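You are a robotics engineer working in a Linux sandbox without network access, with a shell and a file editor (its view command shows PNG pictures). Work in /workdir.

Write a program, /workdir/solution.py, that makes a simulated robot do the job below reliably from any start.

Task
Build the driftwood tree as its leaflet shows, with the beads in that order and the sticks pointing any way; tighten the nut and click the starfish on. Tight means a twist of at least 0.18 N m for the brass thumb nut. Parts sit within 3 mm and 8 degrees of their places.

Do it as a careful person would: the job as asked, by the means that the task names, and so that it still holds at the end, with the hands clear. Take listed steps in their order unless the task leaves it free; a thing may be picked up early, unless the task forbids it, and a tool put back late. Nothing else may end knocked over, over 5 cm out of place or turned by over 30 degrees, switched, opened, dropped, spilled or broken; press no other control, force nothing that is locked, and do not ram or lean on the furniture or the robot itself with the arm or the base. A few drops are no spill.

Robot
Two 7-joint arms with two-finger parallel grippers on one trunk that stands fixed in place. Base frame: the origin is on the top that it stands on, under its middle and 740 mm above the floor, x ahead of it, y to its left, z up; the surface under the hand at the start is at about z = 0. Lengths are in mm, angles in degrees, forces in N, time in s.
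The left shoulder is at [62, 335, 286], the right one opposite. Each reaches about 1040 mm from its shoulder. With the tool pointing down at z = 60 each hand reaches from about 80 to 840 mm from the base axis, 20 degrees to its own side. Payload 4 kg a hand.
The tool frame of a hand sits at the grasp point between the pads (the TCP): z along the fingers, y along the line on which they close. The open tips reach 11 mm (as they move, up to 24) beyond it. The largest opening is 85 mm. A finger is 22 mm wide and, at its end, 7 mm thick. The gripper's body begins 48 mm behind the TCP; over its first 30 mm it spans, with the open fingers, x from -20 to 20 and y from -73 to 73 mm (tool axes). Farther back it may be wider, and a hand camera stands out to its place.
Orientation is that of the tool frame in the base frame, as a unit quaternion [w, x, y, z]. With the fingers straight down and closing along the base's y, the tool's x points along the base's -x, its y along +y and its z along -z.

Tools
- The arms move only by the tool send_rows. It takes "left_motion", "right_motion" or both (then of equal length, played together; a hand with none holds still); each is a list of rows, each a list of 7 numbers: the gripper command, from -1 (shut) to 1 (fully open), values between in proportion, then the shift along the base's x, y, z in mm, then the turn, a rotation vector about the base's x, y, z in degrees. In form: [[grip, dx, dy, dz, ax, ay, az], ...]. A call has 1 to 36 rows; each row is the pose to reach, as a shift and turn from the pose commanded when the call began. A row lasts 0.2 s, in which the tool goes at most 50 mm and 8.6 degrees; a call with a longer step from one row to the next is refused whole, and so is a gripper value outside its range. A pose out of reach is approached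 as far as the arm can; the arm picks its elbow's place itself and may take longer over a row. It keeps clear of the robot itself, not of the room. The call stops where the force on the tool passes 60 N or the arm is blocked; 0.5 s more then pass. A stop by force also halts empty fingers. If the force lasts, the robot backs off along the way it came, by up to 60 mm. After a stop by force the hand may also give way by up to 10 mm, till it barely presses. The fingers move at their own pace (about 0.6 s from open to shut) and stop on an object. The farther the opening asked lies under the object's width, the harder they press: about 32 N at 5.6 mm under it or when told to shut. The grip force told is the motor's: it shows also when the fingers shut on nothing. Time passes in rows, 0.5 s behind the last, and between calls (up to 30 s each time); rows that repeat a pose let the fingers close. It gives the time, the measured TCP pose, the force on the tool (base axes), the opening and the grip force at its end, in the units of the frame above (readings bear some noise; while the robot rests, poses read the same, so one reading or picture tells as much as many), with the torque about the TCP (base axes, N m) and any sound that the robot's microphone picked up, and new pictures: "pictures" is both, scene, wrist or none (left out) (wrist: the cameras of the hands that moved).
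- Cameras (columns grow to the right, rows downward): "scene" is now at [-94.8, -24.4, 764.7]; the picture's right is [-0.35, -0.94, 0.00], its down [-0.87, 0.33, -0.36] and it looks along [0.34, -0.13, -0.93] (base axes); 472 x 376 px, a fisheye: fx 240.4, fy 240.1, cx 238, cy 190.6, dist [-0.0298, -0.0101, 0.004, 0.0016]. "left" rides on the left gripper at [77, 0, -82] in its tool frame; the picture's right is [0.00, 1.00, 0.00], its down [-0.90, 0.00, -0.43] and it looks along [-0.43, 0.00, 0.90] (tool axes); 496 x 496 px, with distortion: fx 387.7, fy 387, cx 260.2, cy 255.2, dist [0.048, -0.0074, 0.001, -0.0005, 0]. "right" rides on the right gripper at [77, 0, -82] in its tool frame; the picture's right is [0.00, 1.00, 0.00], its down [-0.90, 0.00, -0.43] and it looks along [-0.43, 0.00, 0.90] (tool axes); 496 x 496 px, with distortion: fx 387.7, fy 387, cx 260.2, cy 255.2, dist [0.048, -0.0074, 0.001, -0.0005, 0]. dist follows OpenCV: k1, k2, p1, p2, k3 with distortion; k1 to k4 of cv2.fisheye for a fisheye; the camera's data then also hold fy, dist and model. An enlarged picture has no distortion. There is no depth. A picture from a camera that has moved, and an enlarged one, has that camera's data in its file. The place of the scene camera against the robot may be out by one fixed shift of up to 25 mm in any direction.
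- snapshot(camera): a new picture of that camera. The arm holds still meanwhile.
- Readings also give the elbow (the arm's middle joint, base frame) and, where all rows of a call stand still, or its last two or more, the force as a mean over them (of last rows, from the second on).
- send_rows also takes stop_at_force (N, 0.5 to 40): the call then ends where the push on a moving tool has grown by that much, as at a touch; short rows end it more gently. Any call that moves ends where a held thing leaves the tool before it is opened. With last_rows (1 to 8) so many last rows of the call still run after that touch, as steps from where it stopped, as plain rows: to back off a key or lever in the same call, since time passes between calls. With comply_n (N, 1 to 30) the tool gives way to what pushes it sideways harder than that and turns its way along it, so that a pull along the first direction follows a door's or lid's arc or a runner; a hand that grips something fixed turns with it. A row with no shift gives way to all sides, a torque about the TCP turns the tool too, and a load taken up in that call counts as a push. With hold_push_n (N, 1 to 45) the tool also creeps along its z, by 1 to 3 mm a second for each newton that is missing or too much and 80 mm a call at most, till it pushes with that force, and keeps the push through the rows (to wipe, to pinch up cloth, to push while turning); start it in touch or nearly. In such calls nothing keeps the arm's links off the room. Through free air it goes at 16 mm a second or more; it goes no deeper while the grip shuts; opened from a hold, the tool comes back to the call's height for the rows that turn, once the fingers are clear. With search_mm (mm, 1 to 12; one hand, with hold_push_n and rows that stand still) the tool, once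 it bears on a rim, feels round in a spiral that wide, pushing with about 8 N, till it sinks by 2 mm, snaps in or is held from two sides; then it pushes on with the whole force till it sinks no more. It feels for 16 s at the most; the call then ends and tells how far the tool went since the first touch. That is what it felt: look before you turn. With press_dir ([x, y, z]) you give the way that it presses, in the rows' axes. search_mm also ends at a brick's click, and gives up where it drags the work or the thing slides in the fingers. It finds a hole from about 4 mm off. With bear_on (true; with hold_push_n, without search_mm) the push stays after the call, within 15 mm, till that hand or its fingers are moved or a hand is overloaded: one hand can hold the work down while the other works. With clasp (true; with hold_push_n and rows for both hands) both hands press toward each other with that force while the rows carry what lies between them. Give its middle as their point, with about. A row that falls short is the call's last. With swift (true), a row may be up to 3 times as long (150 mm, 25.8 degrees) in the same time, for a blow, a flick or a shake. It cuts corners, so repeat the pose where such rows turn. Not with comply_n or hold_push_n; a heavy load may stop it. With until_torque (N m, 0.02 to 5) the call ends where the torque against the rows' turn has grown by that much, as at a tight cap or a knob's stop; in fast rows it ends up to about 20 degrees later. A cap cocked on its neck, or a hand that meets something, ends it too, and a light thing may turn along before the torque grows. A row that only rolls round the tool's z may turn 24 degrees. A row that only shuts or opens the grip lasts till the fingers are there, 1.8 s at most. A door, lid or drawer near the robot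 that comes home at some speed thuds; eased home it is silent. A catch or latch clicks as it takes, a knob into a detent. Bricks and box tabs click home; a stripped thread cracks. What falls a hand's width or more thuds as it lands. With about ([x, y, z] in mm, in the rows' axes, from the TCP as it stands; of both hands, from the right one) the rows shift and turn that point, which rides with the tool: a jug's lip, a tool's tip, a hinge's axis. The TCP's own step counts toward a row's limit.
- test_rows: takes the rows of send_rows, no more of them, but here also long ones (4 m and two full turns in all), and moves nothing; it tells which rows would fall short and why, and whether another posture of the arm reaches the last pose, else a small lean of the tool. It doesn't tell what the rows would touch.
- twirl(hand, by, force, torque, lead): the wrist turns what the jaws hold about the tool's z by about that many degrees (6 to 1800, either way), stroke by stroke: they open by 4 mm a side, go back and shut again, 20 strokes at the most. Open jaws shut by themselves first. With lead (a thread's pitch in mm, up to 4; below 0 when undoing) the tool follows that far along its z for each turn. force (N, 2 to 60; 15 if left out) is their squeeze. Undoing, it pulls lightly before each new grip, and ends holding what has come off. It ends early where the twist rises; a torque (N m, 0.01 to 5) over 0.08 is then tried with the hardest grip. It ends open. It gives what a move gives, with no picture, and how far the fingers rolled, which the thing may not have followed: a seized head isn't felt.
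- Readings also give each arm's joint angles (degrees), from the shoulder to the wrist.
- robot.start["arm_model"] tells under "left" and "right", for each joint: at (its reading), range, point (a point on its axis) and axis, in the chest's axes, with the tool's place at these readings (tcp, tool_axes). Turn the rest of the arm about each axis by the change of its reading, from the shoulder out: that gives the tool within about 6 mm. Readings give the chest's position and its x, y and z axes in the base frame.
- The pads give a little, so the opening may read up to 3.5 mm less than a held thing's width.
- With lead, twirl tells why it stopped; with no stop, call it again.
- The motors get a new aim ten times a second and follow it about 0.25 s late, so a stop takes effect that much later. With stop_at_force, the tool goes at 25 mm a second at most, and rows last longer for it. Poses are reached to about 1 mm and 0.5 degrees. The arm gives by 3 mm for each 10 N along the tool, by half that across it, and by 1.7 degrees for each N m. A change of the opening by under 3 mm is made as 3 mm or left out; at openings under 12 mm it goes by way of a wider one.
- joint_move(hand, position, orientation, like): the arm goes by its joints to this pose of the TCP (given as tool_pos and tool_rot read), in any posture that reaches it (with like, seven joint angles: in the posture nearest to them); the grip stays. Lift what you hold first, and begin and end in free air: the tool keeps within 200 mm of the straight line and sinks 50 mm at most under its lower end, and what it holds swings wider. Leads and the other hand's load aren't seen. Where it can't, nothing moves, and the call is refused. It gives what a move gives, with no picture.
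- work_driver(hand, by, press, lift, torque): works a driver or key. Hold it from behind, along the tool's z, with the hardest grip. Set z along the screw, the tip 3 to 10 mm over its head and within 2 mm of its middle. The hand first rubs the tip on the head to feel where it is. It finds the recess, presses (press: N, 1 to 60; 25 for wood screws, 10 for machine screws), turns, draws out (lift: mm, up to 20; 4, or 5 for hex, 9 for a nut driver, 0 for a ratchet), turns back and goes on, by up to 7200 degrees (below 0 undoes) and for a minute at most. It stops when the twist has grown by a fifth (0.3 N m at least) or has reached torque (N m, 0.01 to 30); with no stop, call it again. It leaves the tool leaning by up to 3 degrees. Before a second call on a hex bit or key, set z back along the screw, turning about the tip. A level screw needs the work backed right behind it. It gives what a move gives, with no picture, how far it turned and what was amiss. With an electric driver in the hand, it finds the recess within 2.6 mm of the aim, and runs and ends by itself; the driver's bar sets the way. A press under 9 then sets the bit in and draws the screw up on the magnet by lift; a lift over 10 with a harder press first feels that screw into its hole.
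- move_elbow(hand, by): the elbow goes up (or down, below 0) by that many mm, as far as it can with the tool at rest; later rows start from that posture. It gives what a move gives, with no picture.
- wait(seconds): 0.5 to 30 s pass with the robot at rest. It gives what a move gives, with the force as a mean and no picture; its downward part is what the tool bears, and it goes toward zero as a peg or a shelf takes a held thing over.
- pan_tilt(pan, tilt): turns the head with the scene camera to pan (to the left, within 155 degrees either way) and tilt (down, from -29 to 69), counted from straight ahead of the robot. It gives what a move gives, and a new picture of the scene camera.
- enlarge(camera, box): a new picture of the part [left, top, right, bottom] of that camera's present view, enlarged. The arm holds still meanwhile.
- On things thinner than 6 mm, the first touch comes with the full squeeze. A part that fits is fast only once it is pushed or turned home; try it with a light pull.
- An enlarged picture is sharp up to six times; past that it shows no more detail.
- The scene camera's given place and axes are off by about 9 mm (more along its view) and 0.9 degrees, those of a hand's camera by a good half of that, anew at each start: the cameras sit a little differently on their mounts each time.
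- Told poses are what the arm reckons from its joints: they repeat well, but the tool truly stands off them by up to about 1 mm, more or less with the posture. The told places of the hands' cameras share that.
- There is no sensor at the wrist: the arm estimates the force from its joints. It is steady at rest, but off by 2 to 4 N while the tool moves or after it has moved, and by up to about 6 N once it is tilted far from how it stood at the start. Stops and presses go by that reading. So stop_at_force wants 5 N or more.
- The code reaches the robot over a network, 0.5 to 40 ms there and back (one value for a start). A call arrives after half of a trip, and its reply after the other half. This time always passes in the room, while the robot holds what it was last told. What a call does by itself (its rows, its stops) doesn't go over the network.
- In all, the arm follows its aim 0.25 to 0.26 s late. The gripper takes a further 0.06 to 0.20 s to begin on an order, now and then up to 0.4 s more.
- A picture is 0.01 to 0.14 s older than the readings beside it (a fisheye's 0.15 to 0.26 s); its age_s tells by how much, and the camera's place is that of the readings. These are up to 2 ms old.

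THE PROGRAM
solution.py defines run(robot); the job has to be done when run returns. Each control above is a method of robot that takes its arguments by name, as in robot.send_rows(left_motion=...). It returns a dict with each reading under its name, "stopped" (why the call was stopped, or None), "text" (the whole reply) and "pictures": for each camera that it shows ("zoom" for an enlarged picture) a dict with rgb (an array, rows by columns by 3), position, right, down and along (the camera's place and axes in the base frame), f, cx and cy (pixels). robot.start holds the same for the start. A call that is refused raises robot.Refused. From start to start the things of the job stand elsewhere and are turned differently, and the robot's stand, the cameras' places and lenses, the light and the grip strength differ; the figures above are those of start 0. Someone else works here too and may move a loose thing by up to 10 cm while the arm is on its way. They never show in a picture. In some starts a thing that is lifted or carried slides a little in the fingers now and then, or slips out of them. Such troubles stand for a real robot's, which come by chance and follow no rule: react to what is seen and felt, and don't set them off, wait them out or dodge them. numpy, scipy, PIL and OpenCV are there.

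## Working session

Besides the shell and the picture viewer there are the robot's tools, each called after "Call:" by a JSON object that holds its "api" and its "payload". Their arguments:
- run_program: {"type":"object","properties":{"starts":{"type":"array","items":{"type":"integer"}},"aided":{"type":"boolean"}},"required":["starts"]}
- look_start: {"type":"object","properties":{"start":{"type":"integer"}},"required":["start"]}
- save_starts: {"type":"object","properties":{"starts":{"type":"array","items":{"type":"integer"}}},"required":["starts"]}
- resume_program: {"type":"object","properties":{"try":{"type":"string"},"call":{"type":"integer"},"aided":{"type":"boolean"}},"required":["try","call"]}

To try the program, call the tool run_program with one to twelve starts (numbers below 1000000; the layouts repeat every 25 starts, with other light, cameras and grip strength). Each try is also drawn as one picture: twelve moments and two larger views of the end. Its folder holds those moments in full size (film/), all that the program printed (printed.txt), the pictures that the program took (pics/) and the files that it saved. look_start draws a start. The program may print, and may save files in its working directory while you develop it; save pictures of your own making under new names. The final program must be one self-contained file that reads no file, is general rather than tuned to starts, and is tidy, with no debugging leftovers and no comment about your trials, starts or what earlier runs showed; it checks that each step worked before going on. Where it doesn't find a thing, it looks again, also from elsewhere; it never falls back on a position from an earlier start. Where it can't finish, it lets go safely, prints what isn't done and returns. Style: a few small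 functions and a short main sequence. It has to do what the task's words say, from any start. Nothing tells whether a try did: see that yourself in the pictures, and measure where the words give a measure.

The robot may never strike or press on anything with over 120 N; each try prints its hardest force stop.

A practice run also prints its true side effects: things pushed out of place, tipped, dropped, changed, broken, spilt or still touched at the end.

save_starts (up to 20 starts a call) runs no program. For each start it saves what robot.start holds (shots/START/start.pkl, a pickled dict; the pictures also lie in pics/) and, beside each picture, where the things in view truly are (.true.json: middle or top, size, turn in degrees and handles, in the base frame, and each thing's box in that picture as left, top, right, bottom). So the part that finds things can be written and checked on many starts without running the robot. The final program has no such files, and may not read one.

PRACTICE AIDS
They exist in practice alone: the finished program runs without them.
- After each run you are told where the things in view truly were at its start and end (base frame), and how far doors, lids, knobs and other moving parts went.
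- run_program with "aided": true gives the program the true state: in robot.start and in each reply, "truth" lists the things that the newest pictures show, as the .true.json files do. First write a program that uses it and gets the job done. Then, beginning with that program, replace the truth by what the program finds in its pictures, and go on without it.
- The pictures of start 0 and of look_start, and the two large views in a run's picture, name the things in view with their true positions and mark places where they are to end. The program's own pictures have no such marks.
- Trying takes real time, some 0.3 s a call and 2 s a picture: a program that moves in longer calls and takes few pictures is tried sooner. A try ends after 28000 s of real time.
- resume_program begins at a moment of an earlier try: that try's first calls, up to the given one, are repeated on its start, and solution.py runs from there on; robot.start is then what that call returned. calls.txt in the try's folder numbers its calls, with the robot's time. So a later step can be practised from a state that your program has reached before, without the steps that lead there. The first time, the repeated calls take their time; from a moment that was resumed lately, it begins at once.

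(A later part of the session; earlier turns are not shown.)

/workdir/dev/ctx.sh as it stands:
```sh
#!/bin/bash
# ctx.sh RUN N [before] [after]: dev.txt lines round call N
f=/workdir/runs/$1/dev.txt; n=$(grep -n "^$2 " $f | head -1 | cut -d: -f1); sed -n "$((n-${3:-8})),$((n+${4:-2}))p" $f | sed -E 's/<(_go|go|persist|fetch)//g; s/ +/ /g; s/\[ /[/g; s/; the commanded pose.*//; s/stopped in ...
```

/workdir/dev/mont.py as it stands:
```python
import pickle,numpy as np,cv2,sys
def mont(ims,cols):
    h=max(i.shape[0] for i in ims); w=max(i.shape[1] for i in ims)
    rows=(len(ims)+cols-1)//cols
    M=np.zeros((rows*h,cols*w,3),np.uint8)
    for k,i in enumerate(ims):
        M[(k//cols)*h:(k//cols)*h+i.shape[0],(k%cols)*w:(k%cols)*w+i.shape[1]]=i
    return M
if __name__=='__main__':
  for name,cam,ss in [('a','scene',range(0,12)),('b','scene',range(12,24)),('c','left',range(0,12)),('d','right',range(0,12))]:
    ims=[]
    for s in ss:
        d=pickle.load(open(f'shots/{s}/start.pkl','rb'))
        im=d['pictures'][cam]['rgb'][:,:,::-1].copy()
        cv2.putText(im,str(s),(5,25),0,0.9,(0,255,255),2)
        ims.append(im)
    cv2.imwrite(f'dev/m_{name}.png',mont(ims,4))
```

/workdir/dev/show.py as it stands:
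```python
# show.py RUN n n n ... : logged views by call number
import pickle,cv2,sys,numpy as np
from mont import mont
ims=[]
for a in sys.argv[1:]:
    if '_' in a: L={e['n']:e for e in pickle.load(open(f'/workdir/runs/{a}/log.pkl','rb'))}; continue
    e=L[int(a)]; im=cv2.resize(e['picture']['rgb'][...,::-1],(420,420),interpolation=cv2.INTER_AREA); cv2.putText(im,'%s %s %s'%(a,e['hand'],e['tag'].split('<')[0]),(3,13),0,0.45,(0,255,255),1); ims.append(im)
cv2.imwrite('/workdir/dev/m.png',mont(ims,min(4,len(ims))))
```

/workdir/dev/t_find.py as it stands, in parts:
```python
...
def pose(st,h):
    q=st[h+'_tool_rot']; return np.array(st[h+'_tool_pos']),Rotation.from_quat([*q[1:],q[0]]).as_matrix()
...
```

View /workdir/runs/044_start407/film.png

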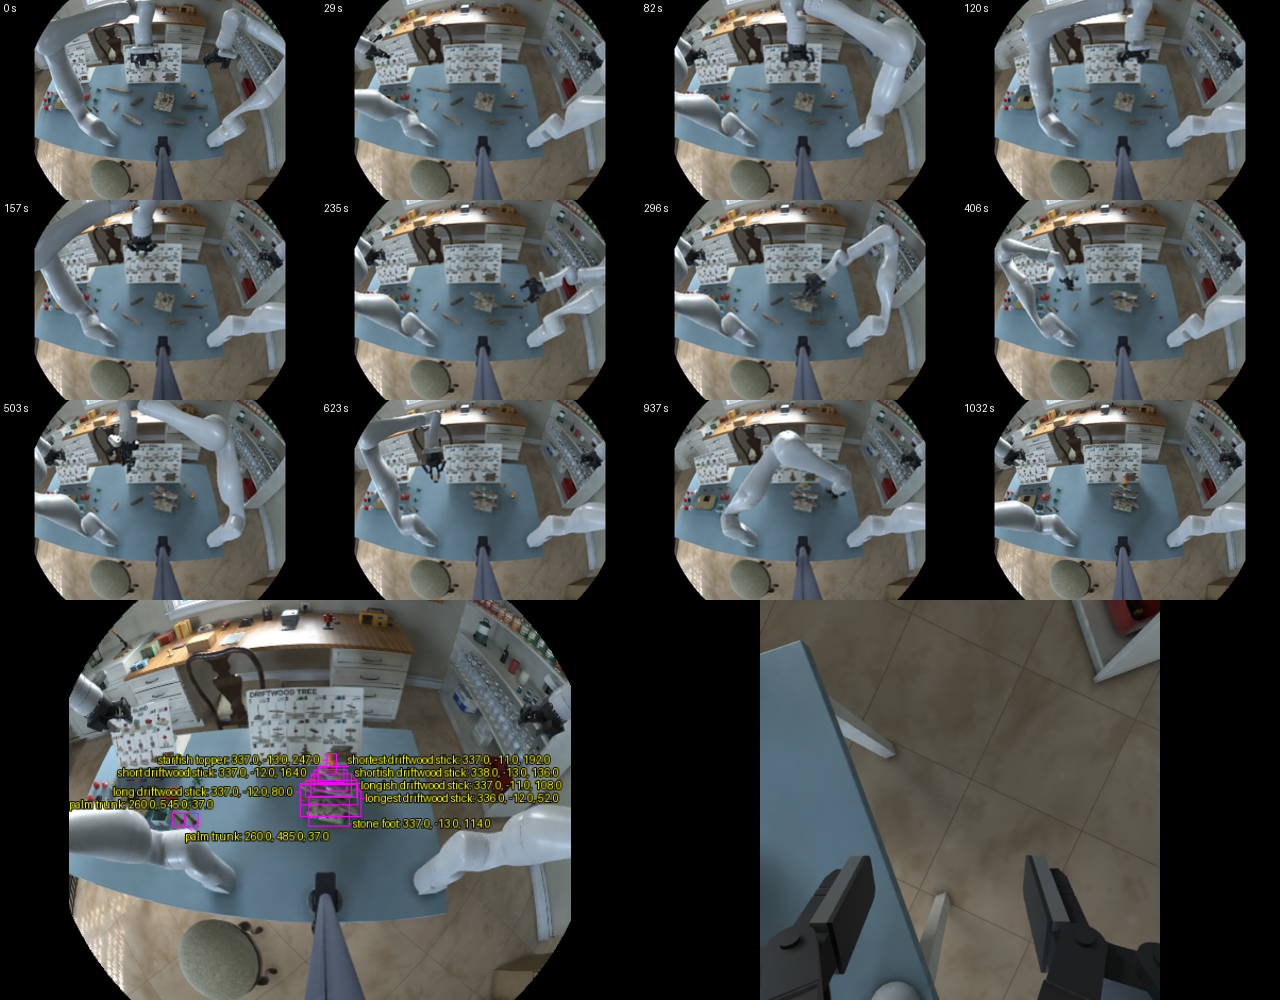

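Call:
{"api": "run_program", "payload": {"starts": [500,501,503,507,508,509,510,512,513,514,516,519]}}

```text
start 500: the program ran to its end; ended at 982 s after 479 calls; force stops 0; side effects: none; picture: runs/045_start500/film.png
truly, at the start (base frame, mm): stone foot middle [306.0, -57.0, 114.0], turned -87.0 degrees; longest driftwood stick middle [452.0, 123.0, 8.0], turned -81.0 degrees; green sea glass bead middle [451.0, -472.0, 6.0], turned -167.0 degrees; long driftwood stick middle [175.0, -268.0, 8.0], turned 85.0 degrees; blue sea glass bead middle [370.0, -381.0, 6.0], turned 43.0 degrees; longish driftwood stick middle [190.0, 49.0, 8.0], turned -97.0 degrees; white sea glass bead middle [436.0, -225.0, 6.0], turned 9.0 degrees; shortish driftwood stick middle [352.0, -302.0, 8.0], turned 152.0 degrees; brown sea glass bead middle [357.0, -450.0, 6.0], turned 146.0 degrees; short driftwood stick middle [350.0, 241.0, 8.0], turned -74.0 degrees; shortest driftwood stick middle [152.0, 192.0, 8.0], turned 46.0 degrees; brass thumb nut middle [465.0, -66.0, 6.0], turned 88.0 degrees; starfish topper middle [521.0, -385.0, 8.0], turned -97.0 degrees; driftwood tree leaflet middle [637.0, -60.0, 133.0], turned -89.0 degrees; palm trunk middle [260.0, 385.0, 37.0], turned -90.0 degrees
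truly, at the end (base frame, mm): stone foot middle [306.0, -57.0, 114.0], turned -87.0 degrees; longest driftwood stick middle [306.0, -57.0, 52.0], turned -119.0 degrees; long driftwood stick middle [306.0, -57.0, 80.0], turned 60.0 degrees; longish driftwood stick middle [306.0, -57.0, 108.0], turned -120.0 degrees; shortish driftwood stick middle [305.0, -56.0, 136.0], turned 60.0 degrees; short driftwood stick middle [307.0, -59.0, 164.0], turned -60.0 degrees; shortest driftwood stick middle [307.0, -55.0, 192.0], turned 60.0 degrees; brass thumb nut middle [306.0, -57.0, 205.0], turned 65.0 degrees; starfish topper middle [306.0, -57.0, 247.0], turned -165.0 degrees; keeper cottage middle [270.0, 535.0, 19.0], turned -90.0 degrees

start 501: the program ran to its end; ended at 967 s after 476 calls; force stops 0; side effects: none; picture: runs/045_start501/film.png
truly, at the start (base frame, mm): stone foot middle [173.0, 51.0, 114.0], turned 7.0 degrees; longest driftwood stick middle [430.0, 183.0, 8.0], turned -99.0 degrees; green sea glass bead middle [397.0, -61.0, 6.0], turned 170.0 degrees; long driftwood stick middle [260.0, -205.0, 8.0], turned -88.0 degrees; blue sea glass bead middle [380.0, -309.0, 6.0], turned 38.0 degrees; longish driftwood stick middle [350.0, 162.0, 8.0], turned -85.0 degrees; white sea glass bead middle [527.0, -355.0, 6.0], turned 51.0 degrees; shortish driftwood stick middle [390.0, -180.0, 8.0], turned -175.0 degrees; short driftwood stick middle [166.0, 237.0, 8.0], turned 86.0 degrees; shortest driftwood stick middle [318.0, 374.0, 8.0], turned 60.0 degrees; starfish topper middle [385.0, 11.0, 8.0], turned 120.0 degrees; driftwood tree leaflet middle [607.0, -30.0, 133.0], turned -95.0 degrees; palm trunk middle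 [260.0, 485.0, 37.0], turned -90.0 degrees; palm crown middle [445.0, 519.0, 15.0], turned -90.0 degrees
truly, at the end (base frame, mm): stone foot middle [173.0, 51.0, 114.0], turned 7.0 degrees; longest driftwood stick middle [172.0, 52.0, 52.0], turned -165.0 degrees; long driftwood stick middle [173.0, 51.0, 80.0], turned 180.0 degrees; longish driftwood stick middle [174.0, 52.0, 108.0], turned -1.0 degrees; shortish driftwood stick middle [172.0, 52.0, 136.0], turned 15.0 degrees; short driftwood stick middle [174.0, 51.0, 164.0], turned 15.0 degrees; shortest driftwood stick middle [175.0, 52.0, 192.0], turned 29.0 degrees; brass thumb nut middle [173.0, 51.0, 205.0], turned -59.0 degrees; starfish topper middle [173.0, 51.0, 247.0], turned -56.0 degrees; palm trunk middle [260.0, 545.0, 37.0], turned -90.0 degrees; palm trunk middle [260.0, 485.0, 37.0], turned -90.0 degrees; palm crown middle [350.0, 519.0, 15.0], turned -90.0 degrees

start 503: the program ran to its end; ended at 994 s after 489 calls; force stops 0; side effects: none; picture: runs/045_start503/film.png
truly, at the start (base frame, mm): stone foot middle [325.0, -62.0, 114.0], turned -91.0 degrees; longest driftwood stick middle [458.0, 162.0, 8.0], turned 96.0 degrees; green sea glass bead middle [468.0, -160.0, 6.0], turned 46.0 degrees; long driftwood stick middle [261.0, -288.0, 8.0], turned -93.0 degrees; blue sea glass bead middle [580.0, -467.0, 6.0], turned -31.0 degrees; longish driftwood stick middle [89.0, 158.0, 8.0], turned -179.0 degrees; white sea glass bead middle [443.0, -335.0, 6.0], turned 6.0 degrees; shortish driftwood stick middle [430.0, -403.0, 8.0], turned -16.0 degrees; short driftwood stick middle [311.0, 116.0, 8.0], turned -84.0 degrees; teal sea glass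 bead middle [486.0, -96.0, 6.0], turned 173.0 degrees; shortest driftwood stick middle [94.0, 33.0, 8.0], turned -116.0 degrees; brass thumb nut middle [164.0, -181.0, 6.0], turned 178.0 degrees; starfish topper middle [359.0, -222.0, 8.0], turned 155.0 degrees; driftwood tree leaflet middle [631.0, -90.0, 133.0], turned -90.0 degrees; palm trunk middle [260.0, 385.0, 37.0], turned -90.0 degrees
truly, at the end (base frame, mm): stone foot middle [325.0, -62.0, 114.0], turned -91.0 degrees; longest driftwood stick middle [325.0, -63.0, 52.0], turned 46.0 degrees; long driftwood stick middle [324.0, -62.0, 80.0], turned -44.0 degrees; longish driftwood stick middle [324.0, -62.0, 108.0], turned 135.0 degrees; shortish driftwood stick middle [325.0, -63.0, 136.0], turned -135.0 degrees; short driftwood stick middle [324.0, -63.0, 164.0], turned -120.0 degrees; shortest driftwood stick middle [326.0, -60.0, 192.0], turned 59.0 degrees; brass thumb nut middle [325.0, -62.0, 205.0], turned -172.0 degrees; starfish topper middle [325.0, -62.0, 247.0], turned -135.0 degrees; keeper cottage middle [270.0, 535.0, 19.0], turned -90.0 degrees

start 507: the program ran to its end; ended at 1038 s after 502 calls; force stops 0; side effects: none; picture: runs/045_start507/film.png
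truly, at the start (base frame, mm): stone foot middle [337.0, -13.0, 114.0], turned -104.0 degrees; longest driftwood stick middle [446.0, 344.0, 8.0], turned 80.0 degrees; green sea glass bead middle [435.0, -378.0, 6.0], turned 90.0 degrees; long driftwood stick middle [304.0, -226.0, 8.0], turned -90.0 degrees; blue sea glass bead middle [445.0, -299.0, 6.0], turned -37.0 degrees; longish driftwood stick middle [206.0, 204.0, 8.0], turned 64.0 degrees; shortish driftwood stick middle [192.0, -83.0, 8.0], turned 85.0 degrees; short driftwood stick middle [342.0, 181.0, 8.0], turned 130.0 degrees; teal sea glass bead middle [470.0, -63.0, 6.0], turned -92.0 degrees; shortest driftwood stick middle [301.0, 339.0, 8.0], turned -25.0 degrees; brass thumb nut middle [489.0, -170.0, 6.0], turned 87.0 degrees; starfish topper middle [402.0, -221.0, 8.0], turned 75.0 degrees; driftwood tree leaflet middle [608.0, 77.0, 133.0], turned -89.0 degrees
truly, at the end (base frame, mm): stone foot middle [337.0, -13.0, 114.0], turned -104.0 degrees; longest driftwood stick middle [336.0, -13.0, 52.0], turned -120.0 degrees; long driftwood stick middle [337.0, -13.0, 80.0], turned -75.0 degrees; longish driftwood stick middle [337.0, -12.0, 108.0], turned 59.0 degrees; shortish driftwood stick middle [337.0, -13.0, 136.0], turned -120.0 degrees; short driftwood stick middle [337.0, -12.0, 164.0], turned 59.0 degrees; shortest driftwood stick middle [338.0, -13.0, 192.0], turned -60.0 degrees; brass thumb nut middle [337.0, -13.0, 205.0], turned 97.0 degrees; starfish topper middle [337.0, -13.0, 247.0], turned -150.0 degrees; palm trunk middle [260.0, 545.0, 37.0], turned -90.0 degrees; palm trunk middle [260.0, 485.0, 37.0], turned -90.0 degrees; palm crown middle [350.0, 519.0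, 15.0], turned -90.0 degrees

start 508: the program ran to its end; ended at 1093 s after 534 calls; force stops 0; side effects: none; picture: runs/045_start508/film.png
truly, at the start (base frame, mm): stone foot middle [280.0, -57.0, 114.0], turned -115.0 degrees; longest driftwood stick middle [490.0, 166.0, 8.0], turned -171.0 degrees; green sea glass bead middle [491.0, -211.0, 6.0], turned 10.0 degrees; long driftwood stick middle [268.0, -277.0, 8.0], turned -92.0 degrees; blue sea glass bead middle [261.0, -409.0, 6.0], turned -115.0 degrees; longish driftwood stick middle [174.0, 126.0, 8.0], turned -111.0 degrees; white sea glass bead middle [374.0, -258.0, 6.0], turned 149.0 degrees; shortish driftwood stick middle [156.0, -284.0, 8.0], turned -85.0 degrees; brown sea glass bead middle [424.0, -268.0, 6.0], turned 56.0 degrees; short driftwood stick middle [283.0, 208.0, 8.0], turned 75.0 degrees; teal sea glass bead middle [509.0, -377.0, 6.0], turned 0.0 degrees; shortest driftwood stick middle [425.0, -40.0, 8.0], turned -113.0 degrees; brass thumb nut middle [321.0, -258.0, 6.0], turned -125.0 degrees; starfish topper middle [433.0, -371.0, 8.0], turned 50.0 degrees; driftwood tree leaflet middle [635.0, -160.0, 133.0], turned -90.0 degrees
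truly, at the end (base frame, mm): stone foot middle [280.0, -56.0, 114.0], turned -115.0 degrees; longest driftwood stick middle [280.0, -57.0, 52.0], turned -45.0 degrees; long driftwood stick middle [280.0, -56.0, 80.0], turned -45.0 degrees; longish driftwood stick middle [280.0, -55.0, 108.0], turned 59.0 degrees; shortish driftwood stick middle [281.0, -56.0, 136.0], turned -120.0 degrees; short driftwood stick middle [279.0, -57.0, 164.0], turned -120.0 degrees; teal sea glass bead middle [280.0, -56.0, 178.0], turned -109.0 degrees; shortest driftwood stick middle [279.0, -57.0, 192.0], turned -136.0 degrees; brass thumb nut middle [280.0, -56.0, 205.0], turned -105.0 degrees; starfish topper middle [280.0, -56.0, 247.0], turned -48.0 degrees; keeper cottage middle [270.0, 535.0, 19.0], turned -90.0 degrees
317 joint_move was refused: it found no way there; nothing moved
496 it is not seen on the tree

start 509: the program ran to its end; ended at 1562 s after 770 calls; force stops 0; side effects: none; picture: runs/045_start509/film.png
truly, at the start (base frame, mm): stone foot middle [333.0, 3.0, 114.0], turned -92.0 degrees; longest driftwood stick middle [444.0, 217.0, 8.0], turned 77.0 degrees; green sea glass bead middle [440.0, -126.0, 6.0], turned 174.0 degrees; long driftwood stick middle [193.0, -225.0, 8.0], turned 85.0 degrees; blue sea glass bead middle [406.0, -343.0, 6.0], turned -167.0 degrees; longish driftwood stick middle [220.0, 290.0, 8.0], turned 47.0 degrees; white sea glass bead middle [401.0, -232.0, 6.0], turned 108.0 degrees; shortish driftwood stick middle [522.0, -280.0, 8.0], turned -139.0 degrees; brown sea glass bead middle [333.0, -135.0, 6.0], turned 79.0 degrees; short driftwood stick middle [184.0, -31.0, 8.0], turned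 72.0 degrees; shortest driftwood stick middle [275.0, 126.0, 8.0], turned 169.0 degrees; brass thumb nut middle [452.0, 25.0, 6.0], turned 10.0 degrees; starfish topper middle [315.0, -222.0, 8.0], turned -39.0 degrees; driftwood tree leaflet middle [631.0, 10.0, 133.0], turned -90.0 degrees
truly, at the end (base frame, mm): stone foot middle [332.0, 31.0, 114.0], turned -90.0 degrees; longest driftwood stick middle [333.0, 32.0, 52.0], turned 33.0 degrees; long driftwood stick middle [333.0, 31.0, 80.0], turned -147.0 degrees; longish driftwood stick middle [333.0, 32.0, 108.0], turned 32.0 degrees; shortish driftwood stick middle [332.0, 33.0, 136.0], turned -31.0 degrees; short driftwood stick middle [331.0, 32.0, 164.0], turned 152.0 degrees; shortest driftwood stick middle [332.0, 33.0, 192.0], turned 106.0 degrees; brass thumb nut middle [332.0, 31.0, 205.0], turned -70.0 degrees; starfish topper middle [332.0, 31.0, 247.0], turned -15.0 degrees; palm trunk middle [260.0, 545.0, 37.0], turned -90.0 degrees; palm trunk middle [260.0, 485.0, 37.0], turned -90.0 degrees
39 the rod's tip is not where it was
155 it slipped out of the fingers
435 the fingers met something
471 the fingers met something
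508 it cannot be gripped as it lies
607 it slipped out of the fingers
685 it slipped out of the fingers

start 510: the program ran to its end; ended at 852 s after 430 calls; force stops 0; side effects: none; picture: runs/045_start510/film.png
truly, at the start (base frame, mm): stone foot middle [319.0, -389.0, 114.0], turned -87.0 degrees; longest driftwood stick middle [475.0, -87.0, 8.0], turned 54.0 degrees; green sea glass bead middle [347.0, -601.0, 6.0], turned 132.0 degrees; long driftwood stick middle [143.0, -633.0, 8.0], turned -154.0 degrees; longish driftwood stick middle [256.0, -179.0, 8.0], turned -86.0 degrees; brown sea glass bead middle [357.0, -667.0, 6.0], turned 106.0 degrees; short driftwood stick middle [313.0, -151.0, 8.0], turned -84.0 degrees; shortest driftwood stick middle [313.0, -22.0, 8.0], turned 141.0 degrees; brass thumb nut middle [436.0, -335.0, 6.0], turned 60.0 degrees; starfish topper middle [422.0, -248.0, 8.0], turned 86.0 degrees; palm trunk middle [260.0, 85.0, 37.0], turned -90.0 degrees; palm crown middle [350.0, 119.0, 15.0], turned -90.0 degrees; palm crown middle [445.0, 119.0, 15.0], turned -90.0 degrees; palm trunk middle [260.0, 145.0, 37.0], turned -90.0 degrees; cottage roof middle [380.0, 235.0, 22.0], turned -90.0 degrees; sand snowman middle [475.0, 225.0, 27.0], turned -90.0 degrees
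truly, at the end (base frame, mm): stone foot middle [319.0, -389.0, 114.0], turned -87.0 degrees; longest driftwood stick middle [319.0, -390.0, 52.0], turned 60.0 degrees; long driftwood stick middle [319.0, -388.0, 80.0], turned -121.0 degrees; longish driftwood stick middle [318.0, -389.0, 108.0], turned -120.0 degrees; shortish driftwood stick middle [319.0, -390.0, 136.0], turned 121.0 degrees; short driftwood stick middle [318.0, -390.0, 164.0], turned -90.0 degrees; shortest driftwood stick middle [319.0, -387.0, 192.0], turned 89.0 degrees; brass thumb nut middle [319.0, -389.0, 205.0], turned 12.0 degrees; starfish topper middle [319.0, -389.0, 247.0], turned -150.0 degrees
58 joint_move was refused: it found no way there; nothing moved

start 512: the program ran to its end; ended at 1195 s after 588 calls; force stops 0; side effects: none; picture: runs/045_start512/film.png
truly, at the start (base frame, mm): stone foot middle [194.0, -411.0, 114.0], turned -4.0 degrees; longest driftwood stick middle [422.0, -101.0, 8.0], turned 65.0 degrees; green sea glass bead middle [505.0, -619.0, 6.0], turned 164.0 degrees; long driftwood stick middle [151.0, -658.0, 8.0], turned 68.0 degrees; blue sea glass bead middle [486.0, -461.0, 6.0], turned -50.0 degrees; longish driftwood stick middle [231.0, -155.0, 8.0], turned -92.0 degrees; white sea glass bead middle [362.0, -649.0, 6.0], turned 90.0 degrees; shortish driftwood stick middle [377.0, -528.0, 8.0], turned -64.0 degrees; short driftwood stick middle [224.0, -305.0, 8.0], turned 176.0 degrees; teal sea glass bead middle [584.0, -643.0, 6.0], turned -175.0 degrees; shortest driftwood stick middle [255.0, -3.0, 8.0], turned 52.0 degrees; starfish topper middle [400.0, -393.0, 8.0], turned 86.0 degrees; driftwood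 tree leaflet middle [631.0, -346.0, 133.0], turned -87.0 degrees; palm crown middle [445.0, 119.0, 15.0], turned -90.0 degrees; palm crown middle [350.0, 119.0, 15.0], turned -90.0 degrees; sand snowman middle [475.0, 225.0, 27.0], turned -90.0 degrees
truly, at the end (base frame, mm): stone foot middle [194.0, -411.0, 114.0], turned -4.0 degrees; longest driftwood stick middle [194.0, -410.0, 52.0], turned 121.0 degrees; long driftwood stick middle [194.0, -412.0, 80.0], turned 119.0 degrees; longish driftwood stick middle [194.0, -410.0, 108.0], turned 120.0 degrees; shortish driftwood stick middle [195.0, -411.0, 136.0], turned -60.0 degrees; brown sea glass bead middle [194.0, -411.0, 150.0], turned 132.0 degrees; short driftwood stick middle [193.0, -412.0, 164.0], turned -136.0 degrees; teal sea glass bead middle [194.0, -411.0, 178.0], turned -129.0 degrees; shortest driftwood stick middle [195.0, -409.0, 192.0], turned 59.0 degrees; brass thumb nut middle [194.0, -411.0, 205.0], turned 11.0 degrees; starfish topper middle [194.0, -411.0, 247.0], turned -34.0 degrees
234 joint_move was refused: it found no way there; nothing moved
237 joint_move was refused: it found no way there; nothing moved
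263 joint_move was refused: it found no way there; nothing moved
267 joint_move was refused: it found no way there; nothing moved
301 it cannot be gripped as it lies

start 513: the program ran to its end; ended at 1007 s after 487 calls; force stops 0; side effects: none; picture: runs/045_start513/film.png
truly, at the start (base frame, mm): stone foot middle [309.0, 28.0, 114.0], turned -96.0 degrees; longest driftwood stick middle [107.0, 101.0, 8.0], turned 94.0 degrees; green sea glass bead middle [379.0, 132.0, 6.0], turned -121.0 degrees; long driftwood stick middle [300.0, -92.0, 8.0], turned -171.0 degrees; longish driftwood stick middle [497.0, 320.0, 8.0], turned -93.0 degrees; shortish driftwood stick middle [434.0, -293.0, 8.0], turned 88.0 degrees; brown sea glass bead middle [511.0, -279.0, 6.0], turned 34.0 degrees; short driftwood stick middle [291.0, 212.0, 8.0], turned -97.0 degrees; shortest driftwood stick middle [248.0, 408.0, 8.0], turned -158.0 degrees; brass thumb nut middle [489.0, 39.0, 6.0], turned -145.0 degrees; starfish topper middle [456.0, -136.0, 8.0], turned -73.0 degrees; driftwood tree leaflet middle [635.0, 13.0, 133.0], turned -90.0 degrees
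truly, at the end (base frame, mm): stone foot middle [309.0, 28.0, 114.0], turned -96.0 degrees; longest driftwood stick middle [308.0, 28.0, 52.0], turned -28.0 degrees; long driftwood stick middle [309.0, 28.0, 80.0], turned -135.0 degrees; longish driftwood stick middle [309.0, 28.0, 108.0], turned -44.0 degrees; shortish driftwood stick middle [308.0, 27.0, 136.0], turned 135.0 degrees; short driftwood stick middle [308.0, 26.0, 164.0], turned -119.0 degrees; shortest driftwood stick middle [310.0, 27.0, 192.0], turned -45.0 degrees; brass thumb nut middle [309.0, 28.0, 205.0], turned 180.0 degrees; starfish topper middle [309.0, 28.0, 247.0], turned -45.0 degrees; palm trunk middle [260.0, 545.0, 37.0], turned -90.0 degrees; palm trunk middle [260.0, 485.0, 37.0], turned -90.0 degrees
138 it slipped out of the fingers

start 514: the program ran to its end; ended at 992 s after 492 calls; force stops 0; side effects: none; picture: runs/045_start514/film.png
truly, at the start (base frame, mm): stone foot middle [296.0, 4.0, 114.0], turned 105.0 degrees; longest driftwood stick middle [419.0, 255.0, 8.0], turned 90.0 degrees; green sea glass bead middle [430.0, 74.0, 6.0], turned -146.0 degrees; long driftwood stick middle [49.0, -126.0, 8.0], turned -174.0 degrees; longish driftwood stick middle [199.0, 252.0, 8.0], turned 94.0 degrees; shortish driftwood stick middle [484.0, -321.0, 8.0], turned 131.0 degrees; brown sea glass bead middle [372.0, -311.0, 6.0], turned -126.0 degrees; short driftwood stick middle [307.0, 157.0, 8.0], turned -89.0 degrees; shortest driftwood stick middle [333.0, 341.0, 8.0], turned -71.0 degrees; brass thumb nut middle [256.0, -163.0, 6.0], turned 143.0 degrees; starfish topper middle [126.0, -17.0, 8.0], turned 95.0 degrees; driftwood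 tree leaflet middle [580.0, -13.0, 133.0], turned -93.0 degrees
truly, at the end (base frame, mm): stone foot middle [295.0, 4.0, 114.0], turned 105.0 degrees; longest driftwood stick middle [295.0, 4.0, 52.0], turned 136.0 degrees; long driftwood stick middle [295.0, 3.0, 80.0], turned 135.0 degrees; longish driftwood stick middle [295.0, 4.0, 108.0], turned 30.0 degrees; shortish driftwood stick middle [294.0, 4.0, 136.0], turned 135.0 degrees; short driftwood stick middle [296.0, 3.0, 164.0], turned -46.0 degrees; shortest driftwood stick middle [296.0, 3.0, 192.0], turned -46.0 degrees; brass thumb nut middle [295.0, 4.0, 205.0], turned 136.0 degrees; starfish topper middle [295.0, 4.0, 247.0], turned -15.0 degrees; cottage roof middle [330.0, 585.0, 22.0], turned -90.0 degrees

start 516: the program ran to its end; ended at 1206 s after 566 calls; force stops 0; side effects: none; picture: runs/045_start516/film.png
truly, at the start (base frame, mm): stone foot middle [195.0, -281.0, 114.0], turned 91.0 degrees; longest driftwood stick middle [307.0, 138.0, 8.0], turned -6.0 degrees; long driftwood stick middle [318.0, -392.0, 8.0], turned 1.0 degrees; blue sea glass bead middle [329.0, -451.0, 6.0], turned -87.0 degrees; longish driftwood stick middle [167.0, -104.0, 8.0], turned -104.0 degrees; shortish driftwood stick middle [503.0, -454.0, 8.0], turned 160.0 degrees; brown sea glass bead middle [593.0, -549.0, 6.0], turned -77.0 degrees; short driftwood stick middle [377.0, -154.0, 8.0], turned -24.0 degrees; shortest driftwood stick middle [470.0, -91.0, 8.0], turned -98.0 degrees; brass thumb nut middle [122.0, 49.0, 6.0], turned 161.0 degrees; starfish topper middle [330.0, -13.0, 8.0], turned 154.0 degrees; driftwood tree leaflet middle [641.0, -159.0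, 133.0], turned -91.0 degrees
truly, at the end (base frame, mm): stone foot middle [195.0, -281.0, 114.0], turned 91.0 degrees; longest driftwood stick middle [194.0, -280.0, 52.0], turned 165.0 degrees; long driftwood stick middle [195.0, -281.0, 80.0], turned -44.0 degrees; longish driftwood stick middle [194.0, -280.0, 108.0], turned 135.0 degrees; shortish driftwood stick middle [195.0, -280.0, 136.0], turned -45.0 degrees; short driftwood stick middle [194.0, -282.0, 164.0], turned -90.0 degrees; shortest driftwood stick middle [194.0, -282.0, 192.0], turned -136.0 degrees; brass thumb nut middle [195.0, -281.0, 205.0], turned 50.0 degrees; starfish topper middle [195.0, -281.0, 247.0], turned -45.0 degrees
358 the left arm did not get through (out of reach)

start 519: the program ran to its end; ended at 916 s after 441 calls; force stops 0; side effects: none; picture: runs/045_start519/film.png
truly, at the start (base frame, mm): stone foot middle [298.0, -62.0, 114.0], turned 37.0 degrees; longest driftwood stick middle [534.0, 188.0, 8.0], turned -20.0 degrees; green sea glass bead middle [390.0, -372.0, 6.0], turned 125.0 degrees; long driftwood stick middle [179.0, -360.0, 8.0], turned 78.0 degrees; longish driftwood stick middle [151.0, 199.0, 8.0], turned -128.0 degrees; white sea glass bead middle [479.0, -271.0, 6.0], turned -50.0 degrees; shortish driftwood stick middle [267.0, -268.0, 8.0], turned 97.0 degrees; brown sea glass bead middle [484.0, -393.0, 6.0], turned 80.0 degrees; short driftwood stick middle [441.0, -24.0, 8.0], turned -71.0 degrees; teal sea glass bead middle [386.0, -312.0, 6.0], turned 23.0 degrees; shortest driftwood stick middle [318.0, 99.0, 8.0], turned 20.0 degrees; brass thumb nut middle [185.0, -181.0, 6.0], turned -13.0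 degrees; starfish topper middle [375.0, -236.0, 8.0], turned 53.0 degrees; driftwood tree leaflet middle [632.0, -140.0, 133.0], turned -88.0 degrees
truly, at the end (base frame, mm): stone foot middle [299.0, -62.0, 114.0], turned 37.0 degrees; longest driftwood stick middle [298.0, -62.0, 52.0], turned 150.0 degrees; long driftwood stick middle [299.0, -62.0, 80.0], turned 150.0 degrees; longish driftwood stick middle [299.0, -63.0, 108.0], turned -45.0 degrees; shortish driftwood stick middle [298.0, -62.0, 136.0], turned 135.0 degrees; short driftwood stick middle [298.0, -63.0, 164.0], turned -135.0 degrees; shortest driftwood stick middle [299.0, -60.0, 192.0], turned 44.0 degrees; brass thumb nut middle [299.0, -62.0, 205.0], turned -69.0 degrees; starfish topper middle [299.0, -62.0, 247.0], turned -165.0 degrees; keeper cottage middle [270.0, 535.0, 19.0], turned -90.0 degrees
```

```bash
cd /workdir; cp -r dev/src dev/src_045
for r in runs/045_*; do echo $r snaps $(grep -c "heard: snap" $r/dev.txt) pushes $(grep -c "lower<click_on" $r/dev.txt) pinch $(grep "set_opening<click_on" $r/dev.txt | head -1 | sed -E 's/.* w ([0-9.]+) .*/\1/') tight $(grep "twirl" $r/dev.txt | tail -2 | grep -c "torque asked"); done; W=150 dev/ctx.sh 045_start508 496 14 3; echo; W=150 dev/ctx.sh 045_start508 317 4 5
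```

```text
runs/045_start500 snaps 1 pushes 3 pinch 6.1 tight 2
runs/045_start501 snaps 1 pushes 3 pinch 10.5 tight 2
runs/045_start503 snaps 1 pushes 3 pinch 5.8 tight 2
runs/045_start507 snaps 1 pushes 3 pinch 5.3 tight 2
runs/045_start508 snaps 1 pushes 3 pinch 10.3 tight 2
runs/045_start509 snaps 1 pushes 3 pinch 5.1 tight 2
runs/045_start510 snaps 1 pushes 3 pinch 4.8 tight 2
runs/045_start512 snaps 1 pushes 3 pinch 10.5 tight 2
runs/045_start513 snaps 1 pushes 3 pinch 4.8 tight 2
runs/045_start514 snaps 1 pushes 3 pinch 4.4 tight 2
runs/045_start516 snaps 1 pushes 3 pinch 5.5 tight 2
runs/045_start519 snaps 1 pushes 3 pinch 5.8 tight 2

315 l rise<thread<fit [287.9 -48.5 360.3] w 52.4 F [-2.2 -1.3 -0.9] q [6 26 -33 89 -36 80 108] 
 top share brown bead 86.1
 stance left cost 2.9 head 73.6 tilt 50 [281.7 197.9 24.8] [67 15 0 100 30 105 -144]
 SETBACK joint_move was refused: it found no way there; nothing moved
317 hop<swing<pick REFUSED
318 l hop<swing<pick [289.8 -44. 356.2] w 52.4 F [-0.7 -1.3 -1.3] q [14 20 -30 86 -27 79 72] 
319 l hop<swing<pick [288. -36.8 362.5] w 51.9 F [-0.6 -0.3 -0.6] q [22 15 -26 85 -17 78 37] 
320 l hop<swing<pick [286.5 -16.8 365.7] w 52.4 F [-0.6 0.3 -0.1] q [30 11 -22 85 -8 79 1] 
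321 l hop<swing<pick [283.2 19.6 357.2] w 52.4 F [-0.3 -0.8 -0.1] q [38 10 -18 87 2 83 -35] 
322 l hop<swing<pick [281.2 73.4 343.1] w 52.4 F [-0.5 0.2 -0.6] q [45 10 -15 90 12 88 -71] sed: invalid option -- '1'
Usage: sed [OPTION]... {script-only-if-no-other-script} [input-file]...

  -n, --quiet, --silent
                 suppress automatic printing of pattern space
      --debug
                 annotate program execution
  -e script, --expression=script
                 add the script to the commands to be executed
  -f script-file, --file=script-file
                 add the contents of script-file to the commands to be executed
  --follow-symlinks
                 follow symlinks when processing in place
  -i[SUFFIX], --in-place[=SUFFIX]
                 edit files in place (makes backup if SUFFIX supplied)
  -l N, --line-length=N
                 specify the desired line-wrap length for the 'l' command
  --posix
                 disable all GNU extensions.
  -E, -r, --regexp-extended
                 use extended regular expressions in the script
                 (for portability use POSIX -E).
  -s, --separate
                 consider files as separate rather than as a single,
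                 continuous long stream.
      --sandbox
                 operate in sandbox mode (disable e/r/w commands).
  -u, --unbuffered
                 load minimal amounts of data from the input files and flush
                 the output buffers more often
  -z, --null-data
                 separate lines by NUL characters
      --help     display this help and exit
      --version  output version information and exit

If no -e, --expression, -f, or --file option is given, then the first
non-option argument is taken as the sed script to interpret.  All
remaining arguments are names of input files; if no input files are
specified, then the standard input is read.

GNU sed home page: <https://www.gnu.org/software/sed/>.
General help using GNU software: <https://www.gnu.org/gethelp/>.
```

```bash
cd /workdir; W=150 dev/ctx.sh 045_start512 234 8 8; echo; W=150 dev/ctx.sh 045_start512 263 4 8; echo;  W=200 dev/ctx.sh 045_start516 358 8 3
```

```text
 gap 0.3
229 r set_opening<let_go<thread<fit [191.4 -421.9 141.6] w 52.9 F [0.3 -0.5 3.5] q [59 -50 121 130 8 60 127] 
230 r move<thread<fit [186.9 -438.6 155.5] w 52.9 F [1.6 -1.3 1.9] q [57 -48 120 127 7 65 127] 
231 r rise<thread<fit [192. -423. 360.5] w 52.9 F [0.8 -1.1 1.5] q [35 -24 93 112 -14 99 128] 
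 top share white bead 81.9
 stance left cost 5.4 head 294.0 tilt 50 [370.9 -517.8 24.8] [65 62 -48 20 55 55 -16]
233 r hop<swing<park [330. -559.2 460. ] w 52.9 F [0.9 -0.7 0. ] q [-49 -10 2 93 -12 76 32] 
 SETBACK joint_move was refused: it found no way there; nothing moved
234 hop<swing<pick REFUSED
235 l hop<swing<pick [632.4 275.3 499.7] w 85.3 F [-0.2 -0.7 0.6] q [17 13 4 67 18 68 8] 
236 l hop<swing<pick [598.1 -240.5 450.8] w 85.3 F [0.2 -0.6 -0.3] q [44 40 -24 41 38 60 -6] 
 SETBACK joint_move was refused: it found no way there; nothing moved
237 hop<swing<pick REFUSED
238 l set_opening<let_go<free_hands<recover [597.4 -241.4 450.6] w 85.3 F [0.1 -0.3 -0.1] q [44 40 -24 41 38 60 -6] 
239 l set_opening<tour<survey<recover [597.5 -241.4 450.4] w 85.3 F [0.1 -0.3 -0.1] q [44 40 -24 41 38 60 -6] 
 stance left cost 0.3 head -20.0 tilt 25 [230. 330. 450.] [-6 -36 7 106 -9 88 31]
240 l hop<swing<tour [229.9 329.5 450.6] w 85.3 F [1. -1.1 1.2] q [-5 -36 8 106 -8 88 31] 

260 r hop<swing<tour [380.2 -559.7 449.9] w 84.8 F [2. -0.7 1.8] q [52 -10 95 84 -12 84 64] 
 stance left cost 5.9 head 293.7 tilt 50 [371.1 -518. 24.8] [65 62 -48 20 55 55 -16]
262 r hop<swing<park [330.7 -560.1 460.2] w 84.8 F [1.6 0. 1.1] q [-50 -10 1 93 -13 76 32] 
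 SETBACK joint_move was refused: it found no way there; nothing moved
263 hop<swing<pick REFUSED
264 l hop<swing<pick [585. 419.5 468.9] w 85.3 F [0.7 0.8 0.4] q [-18 11 -12 71 6 70 19] 
265 l hop<swing<pick [701.1 35.1 458.9] w 85.3 F [-0.4 -0.3 -0.7] q [16 32 -25 50 25 64 6] 
266 l hop<swing<pick [534.8 -373.3 410.5] w 85.3 F [-0.2 0.2 -1.7] q [47 52 -42 31 46 58 -9] 
 SETBACK joint_move was refused: it found no way there; nothing moved
267 hop<swing<pick REFUSED
268 l set_opening<let_go<free_hands<recover [534.4 -374.1 410.3] w 85.3 F [-0.2 0.4 -1.7] q [48 52 -42 31 46 58 -9] 
269 l set_opening<tour<survey<recover [534.5 -374.1 410.3] w 85.3 F [-0.2 0.3 -1.5] q [48 52 -42 31 46 58 -9] 
 stance left cost 0.3 head -20.0 tilt 25 [230. 330. 450.] [-6 -36 7 106 -9 88 31]

351 l move<start_on_rod<thread<fit [193.6 -271. 272. ] w 26.1 F [2.9 2. -1. ] q [23 46 -78 109 95 31 -61] 
352 l move<start_on_rod<thread<fit [193.6 -270.2 257.3] w 26.1 F [2.5 1.9 -2.1] q [24 47 -76 110 100 30 -65] 
353 l lower<start_on_rod<thread<fit [193.8 -269.8 255.8] w 26.1 F [3.2 1.6 -1.3] q [24 47 -76 110 101 30 -66] R1 TOUCH
354 l lower<start_on_rod<thread<fit [194.1 -269.7 255.7] w 26.1 F [2.3 2.4 -1.4] q [24 47 -76 110 102 30 -67] R1 TOUCH
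355 l start_on_rod<thread<fit [194.3 -268.8 185. ] w 26.1 F [1.3 -3.1 5.9] q [25 59 -75 115 123 37 -80] the left tool went since the first touch: [0.0, 1.1, -0.9]
356 l lower<thread<fit [194.3 -268.8 184.9] w 26.1 F [1.6 -1.3 11. ] q [26 59 -75 116 124 38 -80] 
 gap 3.6
357 l set_opening<let_go<thread<fit [194. -268.9 184.9] w 56.2 F [2.4 1.3 -1.6] q [26 59 -75 116 124 38 -80] 
358 l move<thread<fit [196.5 -245.1 192.4] w 56.2 F [2.3 1. -1.3] q [23 56 -76 118 121 37 -80] 
 SETBACK the left arm did not get through (out of reach)
359 l set_opening<let_go<free_hands<recover [196.6 -245.1 192.1] w 72.9 F [2.1 1.1 -1.6] q [23 56 -76 118 121 37 -80] 
360 l rise<free_hands<recover [193.9 -270.2 359.2] w 72.9 F [2.6 0.4 -2. ] q [20 43 -88 100 75 39 -42] 
```

```bash
cd /workdir; cat > dev/ctx.sh <<'E'
#!/bin/bash
# ctx.sh RUN N [before] [after]: dev.txt lines round call N
f=/workdir/runs/$1/dev.txt; n=$(awk -v N=$2 '$1~/^[0-9]+$/ && $1>=N {print NR; exit}' $f); sed -n "$((n-${3:-8})),$((n+${4:-2}))p" $f | sed -E 's/<(_go|go|persist|fetch)//g; s/ +/ /g; s/\[ /[/g; s/; the commanded pose.*//; s/stopped in row ([0-9]+) \([a-z]+ hand\): /R\1 /; s/the force on the tool changed by as much as was asked/TOUCH/; s/ t [0-9.]+//' | cut -c1-${W:-170}
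E
W=150 dev/ctx.sh 045_start508 496 16 1; grep -n "top share star" runs/045_start508/dev.txt; echo; W=130 dev/ctx.sh 045_start516 358 22 0 | head -16;  W=130 dev/ctx.sh 045_start512 292 2 22; cd dev; python3 show.py 045_start508 496
```

```text
483 l hop<swing<locate_rod [312. -1.4 384.5] w 33.2 F [-1.9 -0.3 -0.2] q [-4 24 -39 86 -31 85 -20] 
484 l hop<swing<locate_rod [301.5 -25.1 374.3] w 33.2 F [-1.2 -1.4 -1.4] q [2 24 -36 87 -33 83 -47] 
485 l hop<swing<locate_rod [290.1 -47.3 360.3] w 33.2 F [-1.4 -1.3 0.2] q [8 24 -31 88 -35 80 -74] 
486 l move<locate_rod<thread<fit [268.7 -69.1 295.1] w 33.2 F [-1.1 -0.9 0.5] q [12 28 -31 96 -36 69 -69] 
 rod off -0.2 0.0
488 l move<start_on_rod<thread<fit [290.9 -46.6 270.3] w 33.2 F [-1.9 -1.6 0.3] q [9 30 -30 97 -35 68 -64] 
489 l move<start_on_rod<thread<fit [289.8 -46.8 254.5] w 33.2 F [-0.8 -1.3 1.4] q [9 32 -29 99 -35 66 -63] 
490 l lower<start_on_rod<thread<fit [290.4 -46.5 242.9] w 33.2 F [-0.2 0.4 0.8] q [9 33 -29 100 -35 65 -62] 
491 l lower<thread<fit [290.5 -46.4 239.1] w 33.2 F [-0.7 -0.5 1.9] q [9 33 -29 100 -35 64 -62] R1 TOUCH
492 l lower<thread<fit [290.7 -46.5 239.1] w 33.2 F [-0.8 -0.5 1.9] q [9 33 -29 100 -35 64 -62] R1 TOUCH
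 gap 4.2
493 l set_opening<let_go<thread<fit [291.1 -47.4 238.9] w 63.6 F [-0.9 -0.8 1.1] q [10 33 -29 100 -35 64 -62] 
494 l move<thread<fit [308.5 -29.7 262.5] w 63.6 F [-2.4 -2.5 -1. ] q [7 32 -28 97 -34 70 -62] 
495 l rise<thread<fit [295.9 -41.2 360.4] w 63.6 F [-2.2 -1.8 -1.4] q [8 24 -29 88 -35 82 -73] 
 top share starfish 2.8
 SETBACK it is not seen on the tree
497 l set_opening<let_go<free_hands<recover [295.6 -41.3 360.2] w 79.6 F [-2.4 -1.4 -1.6] q [8 24 -29 88 -35 82 -73] 
498 l set_opening<tour<survey<recover [295.6 -41.3 360.1] w 85.1 F [-2.4 -1.4 -1.5] q [8 24 -29 88 -35 82 -73] 
508:   top share starfish 2.8
537:   top share starfish 44.4

336 l move<pick<thread<fit [365.5 -148.5 175.4] w 85.0 F [0.9 4.9 -1. ] q [52 37 -34 116 102 55 -133] 
338 l move<pick<thread<fit [365.3 -148.2 69.6] w 85.0 F [1. 4.9 -1.5] q [55 52 -30 118 117 62 -150] 
340 l set_opening<pick<thread<fit [365.4 -148.3 70. ] w 41.7 F [0.7 4.2 -1.1] q [55 52 -30 118 117 62 -150] 
341 l move<pick<thread<fit [365.4 -148.7 47. ] w 41.7 F [0.9 5.1 -2. ] q [56 56 -30 117 120 64 -153] 
342 l lower<pick<thread<fit [365.2 -148.6 24.8] w 41.7 F [1.1 4.7 -0.7] q [56 59 -29 117 122 65 -155] 
343 l set_opening<pick<thread<fit [365.2 -148.5 24.8] w 26.5 F [1.2 4.6 -0.2] q [56 59 -29 117 122 65 -155] 
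344 l rise<pick<thread<fit [365.2 -147.3 360.2] w 26.1 F [0.9 4.4 -2. ] q [44 19 -43 100 71 56 -94] 
 stance left cost 1.1 head 270.0 tilt 50 [194.6 -269.9 180.8] [18 45 -95 101 77 44 -44]
345 l hop<swing<locate_rod [448.9 -165.6 332.1] w 26.1 F [1.2 4.4 -1.3] q [18 37 -70 91 77 59 -73] 
346 l hop<swing<locate_rod [246.4 -263.3 352.5] w 26.1 F [2.8 1.6 -1. ] q [18 43 -87 98 75 42 -46] 
347 l hop<swing<locate_rod [194.4 -270.2 360.1] w 26.1 F [3.4 2.4 -0.9] q [19 44 -90 100 76 41 -42] 
348 l move<locate_rod<thread<fit [168.3 -233.7 266.5] w 26.1 F [2.3 1.9 -0.7] q [21 44 -81 117 102 32 -72] 
 rod off -0.7 -1.0
 hole off 0.8 0.0
351 l move<start_on_rod<thread<fit [193.6 -271. 272. ] w 26.1 F [2.9 2. -1. ] q [23 46 -78 109 95 31 -61] 
352 l move<start_on_rod<thread<fit [193.6 -270.2 257.3] w 26.1 F [2.5 1.9 -2.1] q [24 47 -76 110 100 30 -65] 
 stance right cost 0.6 head -20.0 tilt 25 [380. -560. 450.] [-43 -6 0 92 -10 72 24]
290 r hop<swing<tour [379.7 -560.2 450. ] w 84.8 F [1.4 0.3 1. ] q [-40 -6 3 91 -10 72 24] 
292 r set_opening<nudge<thread<fit [379.8 -559.9 450. ] w 0.0 F [1.5 0.6 1.1] q [-40 -6 3 91 -10 72 24] 
 stance right cost 0.4 head 330.0 tilt -4 [406.7 -515.7 27.3] [2 16 42 81 -10 90 9]
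293 r hop<swing<come_down [406.4 -515.6 359.7] w 0.0 F [1.5 -1.5 2.7] q [1 16 40 82 -10 90 9] 
294 r move<come_down<nudge<thread [406.1 -515.9 57.1] w 0.0 F [2.2 -0.4 -0.1] q [-8 38 30 112 -28 41 25] 
295 r lower<nudge<thread<fit [406.4 -515.4 44.6] w 0.0 F [0.2 0.6 1.5] q [-9 39 29 113 -29 39 26] 
296 r lower<nudge<thread<fit [347.1 -541.5 44.2] w 0.0 F [2.7 1.6 0.2] q [-17 36 28 120 -28 35 35] 
297 r move<nudge<thread<fit [407.2 -515.5 43.5] w 0.0 F [1.4 -0.7 0.6] q [-9 39 28 113 -28 39 25] 
298 r lower<nudge<thread<fit [406.2 -515.6 26.9] w 0.0 F [2.3 -1. 0.6] q [-10 41 27 113 -30 37 26] 
299 r lower<nudge<thread<fit [347.3 -542.1 27.1] w 0.0 F [2.5 -0.4 1.5] q [-18 38 25 120 -29 32 35] 
300 r move<nudge<thread<fit [406.5 -515. 26.9] w 0.0 F [0.2 -0.7 0.6] q [-10 41 27 113 -30 37 27] 
301 r rise<nudge<thread<fit [406.9 -516. 360.5] w 0.0 F [0.5 -0.7 0.7] q [1 16 40 82 -10 90 9] 
 SETBACK it cannot be gripped as it lies
302 r set_opening<let_go<free_hands<recover [406.9 -516. 360.4] w 15.9 F [0.5 -0.6 0.4] q [1 16 40 82 -10 90 9] 
303 l set_opening<tour<survey<recover [329.5 559.6 459.7] w 85.3 F [0.4 0.1 0.8] q [-50 -10 1 93 -13 76 32] 
 stance left cost 0.2 head -20.0 tilt 25 [230. 330. 450.] [-6 -36 7 106 -9 88 31]
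304 r hop<swing<park [329.4 -559.7 459.9] w 15.9 F [3.3 0.2 0.5] q [-8 -14 31 94 -1 75 20] 
305 l hop<swing<tour [229.6 330. 450. ] w 85.3 F [0.6 -0.6 0.5] q [-5 -36 8 107 -8 87 31] 
 stance left cost 0.3 head -20.0 tilt 25 [200. 120. 450.] [33 -24 -26 101 5 81 -38]
307 l hop<swing<tour [200.2 119.8 450.1] w 85.3 F [0.4 0.4 0.9] q [31 -24 -25 100 4 81 -36] 
 stance left cost 0.1 head -20.0 tilt 25 [430. 70. 450.] [42 2 0 83 10 71 -23]
309 l hop<swing<tour [430.8 69.7 449.6] w 85.3 F [0.1 -0.7 -0.6] q [37 2 -4 83 9 72 -22] 
 stance left cost 0.2 head -20.0 tilt 25 [430. 320. 450.] [42 -12 36 94 1 72 15]
311 l hop<swing<tour [429.9 319.8 450. ] w 85.3 F [1. 0.5 0.2] q [40 -13 36 94 0 72 17] 
```

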